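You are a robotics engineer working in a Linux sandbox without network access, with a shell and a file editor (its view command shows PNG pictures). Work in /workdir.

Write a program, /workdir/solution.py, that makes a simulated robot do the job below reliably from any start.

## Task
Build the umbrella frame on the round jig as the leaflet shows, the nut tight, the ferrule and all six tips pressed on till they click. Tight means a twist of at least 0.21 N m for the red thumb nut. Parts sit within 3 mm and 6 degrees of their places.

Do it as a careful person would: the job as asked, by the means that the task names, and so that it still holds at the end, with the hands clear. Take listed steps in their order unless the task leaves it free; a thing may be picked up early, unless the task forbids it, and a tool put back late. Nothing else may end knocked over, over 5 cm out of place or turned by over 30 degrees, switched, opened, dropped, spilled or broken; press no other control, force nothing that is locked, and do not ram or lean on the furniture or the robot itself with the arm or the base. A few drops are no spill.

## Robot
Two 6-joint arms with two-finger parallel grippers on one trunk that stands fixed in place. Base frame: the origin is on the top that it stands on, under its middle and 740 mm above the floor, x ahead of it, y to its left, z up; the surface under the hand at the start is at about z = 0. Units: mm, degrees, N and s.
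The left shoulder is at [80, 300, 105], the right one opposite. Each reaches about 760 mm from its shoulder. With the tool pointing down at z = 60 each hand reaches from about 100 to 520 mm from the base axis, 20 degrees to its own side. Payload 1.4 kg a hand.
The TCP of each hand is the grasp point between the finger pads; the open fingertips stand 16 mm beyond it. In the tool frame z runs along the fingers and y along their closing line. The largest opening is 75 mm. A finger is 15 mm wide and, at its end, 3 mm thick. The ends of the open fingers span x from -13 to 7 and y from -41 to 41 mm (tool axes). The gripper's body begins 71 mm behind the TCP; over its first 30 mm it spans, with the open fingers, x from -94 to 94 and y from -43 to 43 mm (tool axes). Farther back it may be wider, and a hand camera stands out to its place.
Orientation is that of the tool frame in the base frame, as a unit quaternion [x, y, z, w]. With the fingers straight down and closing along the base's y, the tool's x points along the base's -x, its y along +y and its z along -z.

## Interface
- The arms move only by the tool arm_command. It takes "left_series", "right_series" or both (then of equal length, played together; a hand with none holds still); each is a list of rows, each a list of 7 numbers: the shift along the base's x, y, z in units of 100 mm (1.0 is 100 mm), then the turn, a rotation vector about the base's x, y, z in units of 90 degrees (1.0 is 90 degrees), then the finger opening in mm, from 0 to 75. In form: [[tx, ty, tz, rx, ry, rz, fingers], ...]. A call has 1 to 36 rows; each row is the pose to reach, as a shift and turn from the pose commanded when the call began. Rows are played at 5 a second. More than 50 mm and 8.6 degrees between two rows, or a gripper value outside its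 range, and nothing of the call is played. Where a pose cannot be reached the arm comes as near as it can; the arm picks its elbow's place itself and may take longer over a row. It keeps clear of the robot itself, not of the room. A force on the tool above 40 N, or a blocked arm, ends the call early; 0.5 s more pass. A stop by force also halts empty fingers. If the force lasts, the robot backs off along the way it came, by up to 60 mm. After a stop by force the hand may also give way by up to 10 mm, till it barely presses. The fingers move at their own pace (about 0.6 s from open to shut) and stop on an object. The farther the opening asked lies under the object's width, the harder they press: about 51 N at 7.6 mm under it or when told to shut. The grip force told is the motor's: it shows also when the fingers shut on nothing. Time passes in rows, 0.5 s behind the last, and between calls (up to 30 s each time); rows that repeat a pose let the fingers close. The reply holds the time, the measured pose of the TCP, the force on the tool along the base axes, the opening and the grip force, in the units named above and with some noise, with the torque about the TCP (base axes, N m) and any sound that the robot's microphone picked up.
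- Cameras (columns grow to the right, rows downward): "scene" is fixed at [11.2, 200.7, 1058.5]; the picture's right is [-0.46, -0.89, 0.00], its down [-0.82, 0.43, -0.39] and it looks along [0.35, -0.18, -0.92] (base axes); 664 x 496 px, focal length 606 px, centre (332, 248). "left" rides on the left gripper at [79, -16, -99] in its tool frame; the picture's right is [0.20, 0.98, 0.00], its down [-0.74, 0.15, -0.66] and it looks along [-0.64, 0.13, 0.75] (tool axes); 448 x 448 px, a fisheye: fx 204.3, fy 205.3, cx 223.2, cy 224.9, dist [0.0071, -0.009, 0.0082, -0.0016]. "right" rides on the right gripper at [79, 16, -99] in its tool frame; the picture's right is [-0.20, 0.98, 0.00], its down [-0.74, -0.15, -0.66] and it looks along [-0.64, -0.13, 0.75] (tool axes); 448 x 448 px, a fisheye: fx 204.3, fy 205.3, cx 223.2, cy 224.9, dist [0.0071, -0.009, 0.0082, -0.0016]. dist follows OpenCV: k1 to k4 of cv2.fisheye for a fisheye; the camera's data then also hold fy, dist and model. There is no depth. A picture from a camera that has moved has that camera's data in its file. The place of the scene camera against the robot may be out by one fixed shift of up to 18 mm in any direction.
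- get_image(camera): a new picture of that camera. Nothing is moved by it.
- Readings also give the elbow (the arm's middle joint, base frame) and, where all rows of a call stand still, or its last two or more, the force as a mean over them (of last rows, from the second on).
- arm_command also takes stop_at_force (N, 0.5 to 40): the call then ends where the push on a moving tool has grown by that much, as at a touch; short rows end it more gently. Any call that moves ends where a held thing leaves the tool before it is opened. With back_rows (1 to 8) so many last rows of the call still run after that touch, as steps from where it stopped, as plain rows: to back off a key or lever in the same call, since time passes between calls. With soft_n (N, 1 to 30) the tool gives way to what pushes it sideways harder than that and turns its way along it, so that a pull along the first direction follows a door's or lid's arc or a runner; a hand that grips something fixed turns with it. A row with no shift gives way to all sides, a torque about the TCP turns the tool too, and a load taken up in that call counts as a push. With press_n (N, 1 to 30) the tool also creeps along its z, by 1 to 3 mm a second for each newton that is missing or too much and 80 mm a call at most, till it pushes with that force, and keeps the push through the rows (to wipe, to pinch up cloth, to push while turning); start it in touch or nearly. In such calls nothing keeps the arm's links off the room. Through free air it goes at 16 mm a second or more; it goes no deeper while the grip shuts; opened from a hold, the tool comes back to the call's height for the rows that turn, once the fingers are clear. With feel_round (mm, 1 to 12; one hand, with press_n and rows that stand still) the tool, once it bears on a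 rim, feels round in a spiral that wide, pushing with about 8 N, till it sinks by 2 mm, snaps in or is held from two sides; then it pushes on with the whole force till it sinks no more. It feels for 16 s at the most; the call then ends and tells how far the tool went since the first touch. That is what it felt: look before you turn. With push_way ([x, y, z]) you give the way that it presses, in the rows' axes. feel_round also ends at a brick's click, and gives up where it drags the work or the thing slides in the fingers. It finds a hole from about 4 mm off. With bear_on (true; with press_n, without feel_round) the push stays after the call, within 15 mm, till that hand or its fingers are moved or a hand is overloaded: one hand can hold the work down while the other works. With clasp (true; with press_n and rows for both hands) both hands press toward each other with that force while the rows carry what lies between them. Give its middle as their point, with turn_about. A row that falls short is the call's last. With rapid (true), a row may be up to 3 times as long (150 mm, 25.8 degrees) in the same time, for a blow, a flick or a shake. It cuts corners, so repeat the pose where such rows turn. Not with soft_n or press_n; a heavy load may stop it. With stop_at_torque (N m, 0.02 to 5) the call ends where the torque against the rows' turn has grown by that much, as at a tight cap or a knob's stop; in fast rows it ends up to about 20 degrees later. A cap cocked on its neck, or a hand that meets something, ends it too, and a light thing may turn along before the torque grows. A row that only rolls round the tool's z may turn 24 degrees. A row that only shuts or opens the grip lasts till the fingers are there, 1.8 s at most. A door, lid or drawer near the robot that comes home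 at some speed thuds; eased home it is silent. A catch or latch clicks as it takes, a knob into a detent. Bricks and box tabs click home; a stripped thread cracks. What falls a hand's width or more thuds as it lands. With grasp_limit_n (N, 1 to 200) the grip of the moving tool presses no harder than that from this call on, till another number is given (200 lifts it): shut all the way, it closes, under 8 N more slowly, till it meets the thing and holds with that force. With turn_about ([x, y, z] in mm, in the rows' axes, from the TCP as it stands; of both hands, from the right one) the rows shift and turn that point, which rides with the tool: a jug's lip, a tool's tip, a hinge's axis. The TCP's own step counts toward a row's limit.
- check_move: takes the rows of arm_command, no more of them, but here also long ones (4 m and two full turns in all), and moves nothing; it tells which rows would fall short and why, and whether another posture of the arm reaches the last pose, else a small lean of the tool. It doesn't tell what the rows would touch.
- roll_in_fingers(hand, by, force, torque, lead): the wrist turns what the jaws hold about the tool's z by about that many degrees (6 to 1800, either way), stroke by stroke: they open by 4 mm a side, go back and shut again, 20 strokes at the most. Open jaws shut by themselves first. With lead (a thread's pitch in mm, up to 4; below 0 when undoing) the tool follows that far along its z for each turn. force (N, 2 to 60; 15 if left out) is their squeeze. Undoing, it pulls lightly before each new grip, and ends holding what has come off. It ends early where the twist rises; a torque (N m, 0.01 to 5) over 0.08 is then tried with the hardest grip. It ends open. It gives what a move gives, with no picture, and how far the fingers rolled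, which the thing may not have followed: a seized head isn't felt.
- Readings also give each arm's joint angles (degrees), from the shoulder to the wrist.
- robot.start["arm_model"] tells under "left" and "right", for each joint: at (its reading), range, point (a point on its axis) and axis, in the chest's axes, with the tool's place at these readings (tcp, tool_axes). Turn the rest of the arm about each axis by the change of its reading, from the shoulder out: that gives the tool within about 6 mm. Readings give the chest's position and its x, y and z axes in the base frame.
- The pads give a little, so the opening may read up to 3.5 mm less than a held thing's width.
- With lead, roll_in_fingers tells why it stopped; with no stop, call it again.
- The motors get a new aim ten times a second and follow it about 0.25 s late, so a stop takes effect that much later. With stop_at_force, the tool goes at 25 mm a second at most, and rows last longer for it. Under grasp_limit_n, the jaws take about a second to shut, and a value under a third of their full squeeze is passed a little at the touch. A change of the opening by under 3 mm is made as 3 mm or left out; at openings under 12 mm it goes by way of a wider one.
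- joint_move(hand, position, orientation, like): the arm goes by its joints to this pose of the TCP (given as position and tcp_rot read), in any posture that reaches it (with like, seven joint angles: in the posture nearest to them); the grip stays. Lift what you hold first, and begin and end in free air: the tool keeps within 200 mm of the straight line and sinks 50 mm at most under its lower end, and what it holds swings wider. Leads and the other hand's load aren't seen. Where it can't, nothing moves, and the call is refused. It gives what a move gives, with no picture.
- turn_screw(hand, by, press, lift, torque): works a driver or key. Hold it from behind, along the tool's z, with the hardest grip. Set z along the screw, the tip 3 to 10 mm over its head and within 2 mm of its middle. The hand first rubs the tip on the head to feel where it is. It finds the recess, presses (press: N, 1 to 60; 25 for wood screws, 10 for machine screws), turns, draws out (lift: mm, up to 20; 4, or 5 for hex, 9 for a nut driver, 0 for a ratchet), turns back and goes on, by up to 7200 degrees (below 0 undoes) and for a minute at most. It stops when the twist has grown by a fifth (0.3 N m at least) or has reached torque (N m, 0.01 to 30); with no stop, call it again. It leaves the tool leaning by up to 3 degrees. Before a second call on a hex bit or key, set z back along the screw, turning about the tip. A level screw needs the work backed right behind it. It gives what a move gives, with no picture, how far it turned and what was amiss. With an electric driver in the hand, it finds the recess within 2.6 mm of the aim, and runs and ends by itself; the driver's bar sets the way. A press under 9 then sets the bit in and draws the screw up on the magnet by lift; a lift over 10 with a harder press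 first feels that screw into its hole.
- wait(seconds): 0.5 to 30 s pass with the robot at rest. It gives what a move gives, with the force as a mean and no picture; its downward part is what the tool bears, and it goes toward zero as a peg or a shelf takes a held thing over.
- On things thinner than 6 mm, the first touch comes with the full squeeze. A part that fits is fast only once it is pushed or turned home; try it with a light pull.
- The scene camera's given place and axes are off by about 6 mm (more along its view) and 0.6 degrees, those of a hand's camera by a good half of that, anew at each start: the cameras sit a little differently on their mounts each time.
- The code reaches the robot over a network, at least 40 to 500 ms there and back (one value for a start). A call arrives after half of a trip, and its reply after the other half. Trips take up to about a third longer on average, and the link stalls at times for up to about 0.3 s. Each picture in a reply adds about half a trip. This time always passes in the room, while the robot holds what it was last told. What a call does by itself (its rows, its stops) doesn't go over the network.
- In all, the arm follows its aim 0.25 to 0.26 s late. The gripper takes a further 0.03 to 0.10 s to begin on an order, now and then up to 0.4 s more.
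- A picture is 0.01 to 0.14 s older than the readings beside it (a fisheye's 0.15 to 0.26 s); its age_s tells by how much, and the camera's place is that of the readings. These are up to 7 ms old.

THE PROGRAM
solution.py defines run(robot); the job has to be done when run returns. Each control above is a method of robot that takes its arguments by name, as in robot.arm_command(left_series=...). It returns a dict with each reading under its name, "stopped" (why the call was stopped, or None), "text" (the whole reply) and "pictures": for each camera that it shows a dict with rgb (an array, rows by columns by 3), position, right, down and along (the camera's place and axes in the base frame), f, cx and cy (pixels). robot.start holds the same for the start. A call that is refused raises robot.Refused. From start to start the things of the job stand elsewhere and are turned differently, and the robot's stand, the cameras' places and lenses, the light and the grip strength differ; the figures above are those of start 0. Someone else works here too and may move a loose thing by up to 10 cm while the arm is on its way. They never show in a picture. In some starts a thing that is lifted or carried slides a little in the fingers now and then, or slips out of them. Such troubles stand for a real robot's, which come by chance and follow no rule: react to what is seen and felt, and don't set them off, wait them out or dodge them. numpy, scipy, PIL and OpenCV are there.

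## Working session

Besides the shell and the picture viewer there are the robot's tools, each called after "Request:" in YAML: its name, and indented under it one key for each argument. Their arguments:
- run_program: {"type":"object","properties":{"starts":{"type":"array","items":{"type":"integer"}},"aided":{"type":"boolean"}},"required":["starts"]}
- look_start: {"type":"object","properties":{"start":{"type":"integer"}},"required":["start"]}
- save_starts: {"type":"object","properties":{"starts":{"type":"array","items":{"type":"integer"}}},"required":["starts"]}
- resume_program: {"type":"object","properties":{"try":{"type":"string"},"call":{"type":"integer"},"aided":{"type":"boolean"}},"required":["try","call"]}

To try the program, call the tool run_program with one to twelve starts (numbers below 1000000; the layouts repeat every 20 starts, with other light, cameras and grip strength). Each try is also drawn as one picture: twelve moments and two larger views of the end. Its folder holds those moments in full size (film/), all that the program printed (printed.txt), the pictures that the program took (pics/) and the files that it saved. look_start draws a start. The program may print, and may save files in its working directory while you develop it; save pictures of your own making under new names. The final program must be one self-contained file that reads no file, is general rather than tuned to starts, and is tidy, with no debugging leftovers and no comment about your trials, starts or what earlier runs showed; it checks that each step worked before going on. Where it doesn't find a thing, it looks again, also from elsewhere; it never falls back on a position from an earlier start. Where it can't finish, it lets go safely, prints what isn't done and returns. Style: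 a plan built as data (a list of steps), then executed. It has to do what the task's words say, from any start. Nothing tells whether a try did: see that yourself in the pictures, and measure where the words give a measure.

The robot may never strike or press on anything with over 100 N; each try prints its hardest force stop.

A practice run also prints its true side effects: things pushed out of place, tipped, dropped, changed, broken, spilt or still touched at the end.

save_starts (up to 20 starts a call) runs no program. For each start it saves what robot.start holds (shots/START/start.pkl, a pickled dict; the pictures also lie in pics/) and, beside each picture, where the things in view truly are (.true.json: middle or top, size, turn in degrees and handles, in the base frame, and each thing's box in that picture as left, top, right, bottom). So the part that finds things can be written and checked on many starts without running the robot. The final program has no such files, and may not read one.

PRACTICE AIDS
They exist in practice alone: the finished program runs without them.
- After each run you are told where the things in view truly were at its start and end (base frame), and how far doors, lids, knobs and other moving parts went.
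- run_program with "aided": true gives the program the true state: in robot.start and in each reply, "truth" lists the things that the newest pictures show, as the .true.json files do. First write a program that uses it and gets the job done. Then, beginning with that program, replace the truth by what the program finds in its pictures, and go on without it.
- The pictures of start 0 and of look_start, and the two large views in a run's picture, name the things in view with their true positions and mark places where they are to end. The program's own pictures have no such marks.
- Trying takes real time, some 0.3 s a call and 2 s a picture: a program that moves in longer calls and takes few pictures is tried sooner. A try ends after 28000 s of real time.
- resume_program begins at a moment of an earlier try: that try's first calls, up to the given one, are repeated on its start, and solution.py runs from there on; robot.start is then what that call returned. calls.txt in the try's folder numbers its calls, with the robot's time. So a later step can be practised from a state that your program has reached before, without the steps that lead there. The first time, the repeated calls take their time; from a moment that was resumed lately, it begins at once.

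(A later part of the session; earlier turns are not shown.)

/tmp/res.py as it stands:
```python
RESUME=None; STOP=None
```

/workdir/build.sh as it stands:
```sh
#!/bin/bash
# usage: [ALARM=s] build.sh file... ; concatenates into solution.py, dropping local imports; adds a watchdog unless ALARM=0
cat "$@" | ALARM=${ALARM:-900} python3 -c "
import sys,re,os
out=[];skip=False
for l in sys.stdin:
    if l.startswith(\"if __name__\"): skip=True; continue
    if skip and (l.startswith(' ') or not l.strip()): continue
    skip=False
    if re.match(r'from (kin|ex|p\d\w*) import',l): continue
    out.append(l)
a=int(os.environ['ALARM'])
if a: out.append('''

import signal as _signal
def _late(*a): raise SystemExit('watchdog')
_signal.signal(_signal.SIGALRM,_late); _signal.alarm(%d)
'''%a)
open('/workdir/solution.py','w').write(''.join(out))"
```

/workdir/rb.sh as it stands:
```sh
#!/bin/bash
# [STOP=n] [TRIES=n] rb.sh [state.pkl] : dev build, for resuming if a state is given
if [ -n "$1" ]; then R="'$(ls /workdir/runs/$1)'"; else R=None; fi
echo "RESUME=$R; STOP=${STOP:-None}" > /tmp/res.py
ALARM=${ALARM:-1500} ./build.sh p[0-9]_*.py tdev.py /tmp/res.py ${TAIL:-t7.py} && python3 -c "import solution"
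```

Request:
run_program:
  starts: [139,131,99,134,126,128,105,117]

```text
start 139: the program ran to its end; ended at 156 s after 64 calls; force stops 0; side effects: none; picture: runs/060_start139/film.png
truly, at the start (base frame, mm): umbrella shaft middle [465.0, 302.0, 81.0], turned -100.0 degrees; black runner middle [292.0, 207.0, 16.0], turned 19.0 degrees; cream spacer middle [210.0, 124.0, 10.0], turned -68.0 degrees; white crown middle [231.0, 335.0, 8.0], turned 16.0 degrees; black rib middle [232.0, -333.0, 20.0], turned 78.0 degrees; black rib middle [268.0, -344.0, 20.0], turned 78.0 degrees; black rib middle [305.0, -354.0, 20.0], turned 78.0 degrees; black rib middle [343.0, -356.0, 20.0], turned 78.0 degrees; black rib middle [380.0, -367.0, 20.0], turned 78.0 degrees; black rib middle [417.0, -377.0, 20.0], turned 78.0 degrees; black cover middle [210.0, -28.0, 4.0], turned -3.0 degrees; blue washer middle [306.0, 370.0, 4.0], turned -37.0 degrees; yellow tip middle [459.0, 257.0, 16.0], turned -100.0 degrees; yellow tip middle [453.0, 225.0, 16.0], turned -100.0 degrees; yellow tip middle [448.0, 192.0, 16.0], turned -100.0 degrees; yellow tip middle [442.0, 160.0, 16.0], turned -100.0 degrees
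truly, at the end (base frame, mm): umbrella shaft middle [465.0, 302.0, 81.0], turned -100.0 degrees; black runner middle [292.0, 207.0, 16.0], turned 19.0 degrees; cream spacer middle [210.0, 124.0, 10.0], turned -68.0 degrees; white crown middle [231.0, 335.0, 8.0], turned 16.0 degrees; black rib middle [232.0, -333.0, 20.0], turned 78.0 degrees; black rib middle [268.0, -344.0, 20.0], turned 78.0 degrees; black rib middle [305.0, -354.0, 20.0], turned 78.0 degrees; black rib middle [343.0, -356.0, 20.0], turned 78.0 degrees; black rib middle [380.0, -367.0, 20.0], turned 78.0 degrees; black rib middle [417.0, -377.0, 20.0], turned 78.0 degrees; black cover middle [210.0, -28.0, 4.0], turned -3.0 degrees; blue washer middle [306.0, 370.0, 4.0], turned -37.0 degrees; yellow tip middle [459.0, 257.0, 16.0], turned -100.0 degrees; yellow tip middle [453.0, 225.0, 16.0], turned -100.0 degrees; yellow tip middle [448.0, 192.0, 16.0], turned -100.0 degrees; yellow tip middle [442.0, 160.0, 16.0], turned -100.0 degrees

start 131: the program ran to its end; ended at 136 s after 68 calls; force stops 0; side effects: none; picture: runs/060_start131/film.png
truly, at the start (base frame, mm): umbrella shaft middle [361.0, 350.0, 81.0], turned -85.0 degrees; black runner middle [463.0, -9.0, 16.0], turned -24.0 degrees; cream spacer middle [386.0, 51.0, 10.0], turned 24.0 degrees; white crown middle [462.0, 110.0, 8.0], turned -2.0 degrees; black rib middle [283.0, -338.0, 20.0], turned 85.0 degrees; black rib middle [321.0, -344.0, 20.0], turned 85.0 degrees; black rib middle [359.0, -351.0, 20.0], turned 85.0 degrees; black rib middle [397.0, -348.0, 20.0], turned 85.0 degrees; black rib middle [434.0, -354.0, 20.0], turned 85.0 degrees; black rib middle [472.0, -361.0,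 20.0], turned 85.0 degrees; black cover middle [139.0, -137.0, 4.0], turned 157.0 degrees; blue washer middle [286.0, 203.0, 4.0], turned -28.0 degrees; yellow tip middle [366.0, 305.0, 16.0], turned -85.0 degrees; yellow tip middle [369.0, 272.0, 16.0], turned -85.0 degrees; yellow tip middle [372.0, 239.0, 16.0], turned -85.0 degrees; yellow tip middle [374.0, 206.0, 16.0], turned -85.0 degrees
truly, at the end (base frame, mm): umbrella shaft middle [361.0, 350.0, 81.0], turned -85.0 degrees; black runner middle [463.0, -9.0, 16.0], turned -24.0 degrees; cream spacer middle [386.0, 51.0, 10.0], turned 24.0 degrees; white crown middle [462.0, 110.0, 8.0], turned -2.0 degrees; black rib middle [283.0, -338.0, 20.0], turned 85.0 degrees; black rib middle [321.0, -344.0, 20.0], turned 85.0 degrees; black rib middle [359.0, -351.0, 20.0], turned 85.0 degrees; black rib middle [397.0, -348.0, 20.0], turned 85.0 degrees; black rib middle [434.0, -354.0, 20.0], turned 85.0 degrees; black rib middle [472.0, -361.0, 20.0], turned 85.0 degrees; black cover middle [139.0, -137.0, 4.0], turned 157.0 degrees; blue washer middle [286.0, 203.0, 4.0], turned -28.0 degrees; yellow tip middle [366.0, 305.0, 16.0], turned -85.0 degrees; yellow tip middle [369.0, 272.0, 16.0], turned -85.0 degrees; yellow tip middle [372.0, 239.0, 16.0], turned -85.0 degrees; yellow tip middle [374.0, 206.0, 16.0], turned -85.0 degrees

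start 99: the program ran to its end; ended at 146 s after 64 calls; force stops 0; side effects: none; picture: runs/060_start99/film.png
truly, at the start (base frame, mm): umbrella shaft middle [465.0, 302.0, 81.0], turned -100.0 degrees; black runner middle [292.0, 207.0, 16.0], turned 19.0 degrees; cream spacer middle [210.0, 124.0, 10.0], turned -68.0 degrees; white crown middle [231.0, 335.0, 8.0], turned 16.0 degrees; black rib middle [232.0, -333.0, 20.0], turned 78.0 degrees; black rib middle [268.0, -344.0, 20.0], turned 78.0 degrees; black rib middle [305.0, -354.0, 20.0], turned 78.0 degrees; black rib middle [343.0, -356.0, 20.0], turned 78.0 degrees; black rib middle [380.0, -367.0, 20.0], turned 78.0 degrees; black rib middle [417.0, -377.0, 20.0], turned 78.0 degrees; black cover middle [210.0, -28.0, 4.0], turned -3.0 degrees; blue washer middle [306.0, 370.0, 4.0], turned -37.0 degrees; yellow tip middle [459.0, 257.0, 16.0], turned -100.0 degrees; yellow tip middle [453.0, 225.0, 16.0], turned -100.0 degrees; yellow tip middle [448.0, 192.0, 16.0], turned -100.0 degrees; yellow tip middle [442.0, 160.0, 16.0], turned -100.0 degrees
truly, at the end (base frame, mm): umbrella shaft middle [465.0, 302.0, 81.0], turned -100.0 degrees; black runner middle [292.0, 207.0, 16.0], turned 19.0 degrees; cream spacer middle [210.0, 124.0, 10.0], turned -68.0 degrees; white crown middle [231.0, 335.0, 8.0], turned 16.0 degrees; black rib middle [232.0, -333.0, 20.0], turned 78.0 degrees; black rib middle [268.0, -344.0, 20.0], turned 78.0 degrees; black rib middle [305.0, -354.0, 20.0], turned 78.0 degrees; black rib middle [343.0, -356.0, 20.0], turned 78.0 degrees; black rib middle [380.0, -367.0, 20.0], turned 78.0 degrees; black rib middle [417.0, -377.0,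 20.0], turned 78.0 degrees; black cover middle [210.0, -28.0, 4.0], turned -3.0 degrees; blue washer middle [306.0, 370.0, 4.0], turned -37.0 degrees; yellow tip middle [459.0, 257.0, 16.0], turned -100.0 degrees; yellow tip middle [453.0, 225.0, 16.0], turned -100.0 degrees; yellow tip middle [448.0, 192.0, 16.0], turned -100.0 degrees; yellow tip middle [442.0, 160.0, 16.0], turned -100.0 degrees

start 134: the program ran to its end; ended at 133 s after 64 calls; force stops 0; side effects: none; picture: runs/060_start134/film.png
truly, at the start (base frame, mm): umbrella shaft middle [454.0, 277.0, 81.0], turned -89.0 degrees; black runner middle [112.0, 146.0, 16.0], turned -175.0 degrees; cream spacer middle [348.0, 256.0, 10.0], turned 91.0 degrees; white crown middle [338.0, 178.0, 8.0], turned -172.0 degrees; black rib middle [225.0, -385.0, 20.0], turned 113.0 degrees; black rib middle [261.0, -373.0, 20.0], turned 113.0 degrees; black rib middle [297.0, -360.0, 20.0], turned 113.0 degrees; black rib middle [330.0, -340.0, 20.0], turned 113.0 degrees; black rib middle [366.0, -328.0, 20.0], turned 113.0 degrees; black rib middle [402.0, -315.0, 20.0], turned 113.0 degrees; black cover middle [468.0, 403.0, 4.0], turned 21.0 degrees; blue washer middle [197.0, -94.0, 4.0], turned 81.0 degrees; yellow tip middle [456.0, 232.0, 16.0], turned -89.0 degrees; yellow tip middle [457.0, 199.0, 16.0], turned -89.0 degrees; yellow tip middle [457.0, 166.0, 16.0], turned -89.0 degrees; yellow tip middle [458.0, 133.0, 16.0], turned -89.0 degrees
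truly, at the end (base frame, mm): umbrella shaft middle [454.0, 277.0, 81.0], turned -89.0 degrees; black runner middle [112.0, 146.0, 16.0], turned -175.0 degrees; cream spacer middle [348.0, 256.0, 10.0], turned 91.0 degrees; white crown middle [338.0, 178.0, 8.0], turned -172.0 degrees; black rib middle [225.0, -385.0, 20.0], turned 113.0 degrees; black rib middle [261.0, -373.0, 20.0], turned 113.0 degrees; black rib middle [297.0, -360.0, 20.0], turned 113.0 degrees; black rib middle [330.0, -340.0, 20.0], turned 113.0 degrees; black rib middle [366.0, -328.0, 20.0], turned 113.0 degrees; black rib middle [402.0, -315.0, 20.0], turned 113.0 degrees; black cover middle [468.0, 403.0, 4.0], turned 21.0 degrees; blue washer middle [197.0, -94.0, 4.0], turned 81.0 degrees; yellow tip middle [456.0, 232.0, 16.0], turned -89.0 degrees; yellow tip middle [457.0, 199.0, 16.0], turned -89.0 degrees; yellow tip middle [457.0, 166.0, 16.0], turned -89.0 degrees; yellow tip middle [458.0, 133.0, 16.0], turned -89.0 degrees

start 126: the program ran to its end; ended at 154 s after 64 calls; force stops 0; side effects: none; picture: runs/060_start126/film.png
truly, at the start (base frame, mm): umbrella shaft middle [378.0, 367.0, 81.0], turned -80.0 degrees; black runner middle [424.0, 449.0, 16.0], turned -42.0 degrees; cream spacer middle [195.0, 182.0, 10.0], turned -30.0 degrees; white crown middle [121.0, 174.0, 8.0], turned -106.0 degrees; black rib middle [254.0, -286.0, 20.0], turned 91.0 degrees; black rib middle [292.0, -289.0, 20.0], turned 91.0 degrees; black rib middle [330.0, -291.0, 20.0], turned 91.0 degrees; black rib middle [368.0, -284.0, 20.0], turned 91.0 degrees; black rib middle [406.0, -286.0, 20.0], turned 91.0 degrees; black rib middle [444.0,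 -288.0, 20.0], turned 91.0 degrees; black cover middle [270.0, 227.0, 4.0], turned -159.0 degrees; blue washer middle [460.0, 46.0, 4.0], turned -160.0 degrees; yellow tip middle [387.0, 323.0, 16.0], turned -80.0 degrees; yellow tip middle [393.0, 291.0, 16.0], turned -80.0 degrees; yellow tip middle [399.0, 258.0, 16.0], turned -80.0 degrees; yellow tip middle [405.0, 226.0, 16.0], turned -80.0 degrees
truly, at the end (base frame, mm): umbrella shaft middle [378.0, 367.0, 81.0], turned -80.0 degrees; black runner middle [424.0, 449.0, 16.0], turned -42.0 degrees; cream spacer middle [195.0, 182.0, 10.0], turned -30.0 degrees; white crown middle [121.0, 174.0, 8.0], turned -106.0 degrees; black rib middle [254.0, -286.0, 20.0], turned 91.0 degrees; black rib middle [292.0, -289.0, 20.0], turned 91.0 degrees; black rib middle [330.0, -291.0, 20.0], turned 91.0 degrees; black rib middle [368.0, -284.0, 20.0], turned 91.0 degrees; black rib middle [406.0, -286.0, 20.0], turned 91.0 degrees; black rib middle [444.0, -288.0, 20.0], turned 91.0 degrees; black cover middle [270.0, 227.0, 4.0], turned -159.0 degrees; blue washer middle [460.0, 46.0, 4.0], turned -160.0 degrees; yellow tip middle [387.0, 323.0, 16.0], turned -80.0 degrees; yellow tip middle [393.0, 291.0, 16.0], turned -80.0 degrees; yellow tip middle [399.0, 258.0, 16.0], turned -80.0 degrees; yellow tip middle [405.0, 226.0, 16.0], turned -80.0 degrees

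start 128: the program ran to its end; ended at 146 s after 71 calls; force stops 0; side effects: none; picture: runs/060_start128/film.png
truly, at the start (base frame, mm): umbrella shaft middle [436.0, 387.0, 81.0], turned -98.0 degrees; black runner middle [173.0, 245.0, 16.0], turned 6.0 degrees; cream spacer middle [345.0, 274.0, 10.0], turned -59.0 degrees; white crown middle [194.0, 73.0, 8.0], turned 48.0 degrees; black rib middle [292.0, -410.0, 20.0], turned 121.0 degrees; black rib middle [326.0, -393.0, 20.0], turned 121.0 degrees; black rib middle [360.0, -376.0, 20.0], turned 121.0 degrees; black rib middle [390.0, -351.0, 20.0], turned 121.0 degrees; black rib middle [424.0, -334.0, 20.0], turned 121.0 degrees; black rib middle [458.0, -317.0, 20.0], turned 121.0 degrees; black cover middle [448.0, 82.0, 4.0], turned 76.0 degrees; blue washer middle [632.0, 252.0, 4.0], turned 115.0 degrees; yellow tip middle [431.0, 342.0, 16.0], turned -98.0 degrees; yellow tip middle [426.0, 309.0, 16.0], turned -98.0 degrees; yellow tip middle [422.0, 277.0, 16.0], turned -98.0 degrees; yellow tip middle [418.0, 244.0, 16.0], turned -98.0 degrees
truly, at the end (base frame, mm): umbrella shaft middle [436.0, 387.0, 81.0], turned -98.0 degrees; black runner middle [173.0, 245.0, 16.0], turned 6.0 degrees; cream spacer middle [345.0, 274.0, 10.0], turned -59.0 degrees; white crown middle [194.0, 73.0, 8.0], turned 48.0 degrees; black rib middle [292.0, -410.0, 20.0], turned 121.0 degrees; black rib middle [326.0, -393.0, 20.0], turned 121.0 degrees; black rib middle [360.0, -376.0, 20.0], turned 121.0 degrees; black rib middle [390.0, -351.0, 20.0], turned 121.0 degrees; black rib middle [424.0, -334.0, 20.0], turned 121.0 degrees; black rib middle [458.0, -317.0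, 20.0], turned 121.0 degrees; black cover middle [448.0, 82.0, 4.0], turned 76.0 degrees; blue washer middle [632.0, 252.0, 4.0], turned 115.0 degrees; yellow tip middle [431.0, 342.0, 16.0], turned -98.0 degrees; yellow tip middle [426.0, 309.0, 16.0], turned -98.0 degrees; yellow tip middle [422.0, 277.0, 16.0], turned -98.0 degrees; yellow tip middle [418.0, 244.0, 16.0], turned -98.0 degrees

start 105: the program ran to its end; ended at 152 s after 64 calls; force stops 0; side effects: none; picture: runs/060_start105/film.png
truly, at the start (base frame, mm): umbrella shaft middle [455.0, 350.0, 81.0], turned -93.0 degrees; black runner middle [181.0, -78.0, 16.0], turned -119.0 degrees; cream spacer middle [230.0, 142.0, 10.0], turned 14.0 degrees; white crown middle [337.0, 315.0, 8.0], turned -171.0 degrees; black rib middle [282.0, -259.0, 20.0], turned 64.0 degrees; black rib middle [315.0, -278.0, 20.0], turned 64.0 degrees; black rib middle [348.0, -298.0, 20.0], turned 64.0 degrees; black rib middle [385.0, -309.0, 20.0], turned 64.0 degrees; black rib middle [418.0, -328.0, 20.0], turned 64.0 degrees; black rib middle [451.0, -347.0, 20.0], turned 64.0 degrees; black cover middle [298.0, 155.0, 4.0], turned -118.0 degrees; blue washer middle [526.0, 259.0, 4.0], turned -25.0 degrees; yellow tip middle [454.0, 305.0, 16.0], turned -93.0 degrees; yellow tip middle [452.0, 272.0, 16.0], turned -93.0 degrees; yellow tip middle [450.0, 240.0, 16.0], turned -93.0 degrees; yellow tip middle [448.0, 207.0, 16.0], turned -93.0 degrees
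truly, at the end (base frame, mm): umbrella shaft middle [455.0, 350.0, 81.0], turned -93.0 degrees; black runner middle [181.0, -78.0, 16.0], turned -119.0 degrees; cream spacer middle [230.0, 142.0, 10.0], turned 14.0 degrees; white crown middle [337.0, 315.0, 8.0], turned -171.0 degrees; black rib middle [282.0, -259.0, 20.0], turned 64.0 degrees; black rib middle [315.0, -278.0, 20.0], turned 64.0 degrees; black rib middle [348.0, -298.0, 20.0], turned 64.0 degrees; black rib middle [385.0, -309.0, 20.0], turned 64.0 degrees; black rib middle [418.0, -328.0, 20.0], turned 64.0 degrees; black rib middle [451.0, -347.0, 20.0], turned 64.0 degrees; black cover middle [298.0, 155.0, 4.0], turned -118.0 degrees; blue washer middle [526.0, 259.0, 4.0], turned -25.0 degrees; yellow tip middle [454.0, 305.0, 16.0], turned -93.0 degrees; yellow tip middle [452.0, 272.0, 16.0], turned -93.0 degrees; yellow tip middle [450.0, 240.0, 16.0], turned -93.0 degrees; yellow tip middle [448.0, 207.0, 16.0], turned -93.0 degrees

start 117: the program ran to its end; ended at 143 s after 67 calls; force stops 0; side effects: none; picture: runs/060_start117/film.png
truly, at the start (base frame, mm): umbrella shaft middle [453.0, 301.0, 81.0], turned -91.0 degrees; black runner middle [171.0, 285.0, 16.0], turned -97.0 degrees; cream spacer middle [373.0, 104.0, 10.0], turned 143.0 degrees; white crown middle [336.0, 212.0, 8.0], turned -157.0 degrees; black rib middle [263.0, -377.0, 20.0], turned 88.0 degrees; black rib middle [301.0, -382.0, 20.0], turned 88.0 degrees; black rib middle [338.0, -386.0, 20.0], turned 88.0 degrees; black rib middle [377.0, -382.0, 20.0], turned 88.0 degrees; black rib middle [415.0, -386.0, 20.0], turned 88.0 degrees; black rib middle [452.0, -391.0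, 20.0], turned 88.0 degrees; black cover middle [221.0, 33.0, 4.0], turned 4.0 degrees; blue washer middle [101.0, 105.0, 4.0], turned 147.0 degrees; yellow tip middle [454.0, 256.0, 16.0], turned -91.0 degrees; yellow tip middle [453.0, 223.0, 16.0], turned -91.0 degrees; yellow tip middle [453.0, 190.0, 16.0], turned -91.0 degrees; yellow tip middle [452.0, 157.0, 16.0], turned -91.0 degrees
truly, at the end (base frame, mm): umbrella shaft middle [453.0, 301.0, 81.0], turned -91.0 degrees; black runner middle [171.0, 285.0, 16.0], turned -97.0 degrees; cream spacer middle [373.0, 104.0, 10.0], turned 143.0 degrees; white crown middle [336.0, 212.0, 8.0], turned -157.0 degrees; black rib middle [263.0, -377.0, 20.0], turned 88.0 degrees; black rib middle [301.0, -382.0, 20.0], turned 88.0 degrees; black rib middle [338.0, -386.0, 20.0], turned 88.0 degrees; black rib middle [377.0, -382.0, 20.0], turned 88.0 degrees; black rib middle [415.0, -386.0, 20.0], turned 88.0 degrees; black rib middle [452.0, -391.0, 20.0], turned 88.0 degrees; black cover middle [221.0, 33.0, 4.0], turned 4.0 degrees; blue washer middle [101.0, 105.0, 4.0], turned 147.0 degrees; yellow tip middle [454.0, 256.0, 16.0], turned -91.0 degrees; yellow tip middle [453.0, 223.0, 16.0], turned -91.0 degrees; yellow tip middle [453.0, 190.0, 16.0], turned -91.0 degrees; yellow tip middle [452.0, 157.0, 16.0], turned -91.0 degrees
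```

```bash
cd /workdir && for d in runs/060_*; do echo "== $d"; grep -v "^ *$" $d/say.txt | grep -A40 -m1 "rack.*calls\|SETBACK" | tr '\n' '|' | sed 's/  */ /g' | cut -c1-900; echo; done
```

```text
== runs/060_start105
rib rack calls 50 56| rib rack [ 0.9 -0.7 0. ] -0.1 z 8.0| rib [-0.6 -0.4 -0.1] -0.2 z 19.8| rib [-0.7 -0.4 -0.1] -0.1 z 19.8| rib [-0.9 -0.4 0.1] 0.0 z 19.9| rib [ 0.1 -0.9 -0.2] -0.3 z 19.9| rib [1.7 0.1 0.1] -0.3 z 20.0| rib [-0.9 0. -0.4] -0.1 z 19.6|tip rack calls 56 63| tip rack [ 1.2 0. -0. ] 0.0 z 13.4| shaft [1.9 2.4 0.2] -0.7 z 79.4| tip [2.3 0.2 0. ] -3.8 z 15.9| tip [ 1.3 -1.6 -0.1] -3.8 z 15.9| tip [ 0.4 -0.6 -0. ] -1.0 z 15.9| tip [-0.7 -1.7 -0.1] -0.9 z 15.8| tip [-0.2 -1.7 -0.1] -0.2 z 15.9| tip [ 1.8 -0.9 -0. ] -1.8 z 15.9|

== runs/060_start117
rib rack calls 52 59| rib rack [-1.9 0.4 -0. ] 0.1 z 7.4| rib [-2.1 1.1 -0.1] 0.2 z 19.6| rib [-2. 1.9 -0.2] 0.6 z 19.7| rib [-2.4 1.4 -0.1] 0.3 z 19.7| rib [-2.1 1.1 -0. ] 0.2 z 19.7| rib [-0.8 0.9 -0.1] 0.4 z 19.9| rib [-1.2 0.7 -0.1] 0.5 z 19.8|tip rack calls 59 66| tip rack [ 1.1 0.1 -0. ] -0.1 z 13.9| shaft [0. 0.5 0.1] 0.2 z 80.0| tip [ 1.3 0.6 -0.1] -1.6 z 15.9| tip [ 3.7 2.9 -0. ] -1.5 z 15.9| tip [ 1. 0.7 -0. ] -2.1 z 15.9| tip [-0.1 -0.3 -0.1] 0.6 z 15.8| tip [ 2.4 -1. -0. ] 0.8 z 15.9| tip [ 3.9 -1.5 0. ] -7.6 z 16.0|

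== runs/060_start126
rib rack calls 50 56| rib rack [ 1. 0.1 -0. ] 0.1 z 8.0| rib [-1.5 0.7 -0.1] -0.0 z 19.8| rib [-1.3 0.9 0.1] 0.5 z 20.0| rib [-1.4 1. -0. ] 0.4 z 19.9| rib [-0.7 0.8 -0.1] -0.1 z 19.8| rib [-0.1 -0.8 -0. ] 0.0 z 19.8| rib [ 1.3 0. -0.1] 0.3 z 19.9|tip rack calls 56 63| tip rack [ 0.8 1.2 -0. ] -0.1 z 14.3| shaft [ 1. -0.9 0.2] 0.7 z 80.0| tip [-0.9 -0.2 -0. ] 1.9 z 15.8| tip [-1.5 0. 0. ] 6.0 z 15.9| tip [-0.6 -0. -0. ] 0.3 z 15.9| tip [ 0.2 -0.4 -0. ] 5.6 z 15.9| tip [-3.5 -1.8 -0.1] -4.5 z 15.9| tip [ 3.3 1.5 -0. ] -5.7 z 15.9|

== runs/060_start128
rib rack calls 52 63| rib rack [-0.3 -0.4 -0. ] 0.0 z 8.3| rib [ 0.1 0.1 -0.2] 0.2 z 20.0| rib [ 0. -0. -0.] 0.1 z 20.2| rib [ 0.2 -0. 0. ] 0.3 z 20.4| rib [ 0. 1. -0.2] 0.4 z 20.0| rib [-0.2 0.2 0.3] 0.4 z 20.3| rib [-0.7 -0. 0.2] -0.1 z 20.4|tip rack calls 63 70| tip rack [ 0.5 0.7 -0. ] 0.1 z 13.7| shaft [ 2.8 1.4 -0.2] -0.4 z 79.8| tip [ 0.9 1.5 -0. ] 0.8 z 15.9| tip [ 0.8 1.6 -0.1] 4.0 z 15.8| tip [0.8 1.1 0. ] -0.9 z 15.9| tip [ 0.9 0.9 -0. ] -2.9 z 15.9| tip [0.4 1. 0. ] -1.6 z 15.9| tip [ 0.8 -0.9 0.1] 4.7 z 15.9|

== runs/060_start131
rib rack calls 53 60| rib rack [-1.1 0.8 -0. ] 0.1 z 7.2| rib [-0.9 1.9 -0.2] 0.0 z 19.6| rib [-1. 2.5 -0.1] 0.3 z 19.7| rib [-0.1 1.2 -0.2] 0.4 z 19.8| rib [-2.2 1.4 -0.1] 0.3 z 19.9| rib [-0.3 1. -0.1] 0.3 z 19.9| rib [0.5 5.7 0.2] 0.3 z 20.1|tip rack calls 60 67| tip rack [ 1.6 1.6 -0. ] 0.1 z 13.7| shaft [-1.7 -0.1 -0.3] -0.2 z 79.6| tip [-3.2 -2.1 -0.1] -2.9 z 15.9| tip [ 3.6 1.3 -0. ] -1.5 z 15.9| tip [ 3.4 1.9 -0.1] -0.3 z 15.9| tip [-0.1 -3.6 -0.2] 5.3 z 15.9| tip [ 1.8 1.6 -0.1] 1.0 z 15.9| tip [ 0.9 -0.9 -0.1] -1.4 z 15.9|

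== runs/060_start134
rib rack calls 50 56| rib rack [-1.1 -0. -0. ] -0.1 z 8.6| rib [-0.1 -1.2 -0. ] 0.1 z 19.9| rib [-0.5 0.9 0.1] 0.5 z 20.0| rib [ 1.1 -1.2 0.1] -0.1 z 20.0| rib [-0.7 1.2 0.1] 0.4 z 20.0| rib [-0. 1.4 0.1] 0.2 z 20.1| rib [-0. 0.2 -0.3] 0.4 z 19.9|tip rack calls 56 63| tip rack [ 1.2 6.8 -0. ] 0.0 z 14.0| shaft [-2.7 2. -0.4] -0.9 z 79.6| tip [ 1.3 -1.2 0. ] 0.5 z 15.9| tip [ 2.1 -1.7 -0. ] -0.0 z 15.9| tip [-0.8 -0.8 -0. ] 0.6 z 15.9| tip [-0. -0.6 -0.1] -0.5 z 15.9| tip [ 2. -2.4 -0. ] 1.7 z 15.9| tip [1.1 2.2 0. ] 1.9 z 16.0|

== runs/060_start139
rib rack calls 50 56| rib rack [ 0.6 -0.3 -0. ] 0.1 z 7.9| rib [0.4 0.6 0.1] 0.6 z 19.8| rib [0.3 0.3 0.2] 0.7 z 19.9| rib [ 1. 1.1 -0.1] -0.0 z 19.9| rib [ 0.6 1.1 -0.1] 0.0 z 19.9| rib [0.4 0.9 0.2] 0.7 z 20.0| rib [ 0.5 1.1 -0.2] -0.1 z 19.9|tip rack calls 56 63| tip rack [ 0. -0.2 0. ] 0.0 z 13.8| shaft [3.5 1. 0. ] 0.1 z 79.8| tip [ 0.4 -0.3 -0.1] -0.4 z 15.9| tip [ 0.9 -0.1 -0.1] -2.1 z 15.9| tip [-0.3 -1.2 -0. ] 0.7 z 16.0| tip [ 0.6 -0.1 -0.1] 1.4 z 15.9| tip [ 1. -0.1 -0. ] -2.6 z 15.9| tip [ 0.4 -0.7 0. ] -0.2 z 15.9|

== runs/060_start99
rib rack calls 50 56| rib rack [ 1. -0. -0.] 0.2 z 8.1| rib [ 1.2 0.8 -0.2] 0.3 z 19.8| rib [2.1 1. 0.1] 0.4 z 20.1| rib [ 1.3 1.3 -0.1] 0.1 z 19.9| rib [2. 0.5 0.1] 0.5 z 20.0| rib [2.3 0.8 0.2] 0.4 z 20.0| rib [ 1.3 1.2 -0.2] 0.4 z 19.8|tip rack calls 56 63| tip rack [ 0.2 -0.3 -0. ] -0.0 z 13.8| shaft [-1.3 0.9 -0. ] 0.8 z 79.9| tip [-0.4 -3.8 -0.1] -2.1 z 15.9| tip [1. 0.6 0.1] 0.8 z 16.0| tip [-0.3 -3.3 0. ] -0.2 z 15.9| tip [-0. -3.6 -0.1] -2.1 z 15.9| tip [-1.6 -3.5 0. ] -1.4 z 16.0| tip [ 1.7 2.9 -0.1] 0.0 z 15.9|
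```

```bash
cd /workdir && python3 final.py && cp solution.py old/final3.py && ALARM=5400 ./rb.sh
```

```text
used once: []
lines 2455 longest 128 over 130: 0
```

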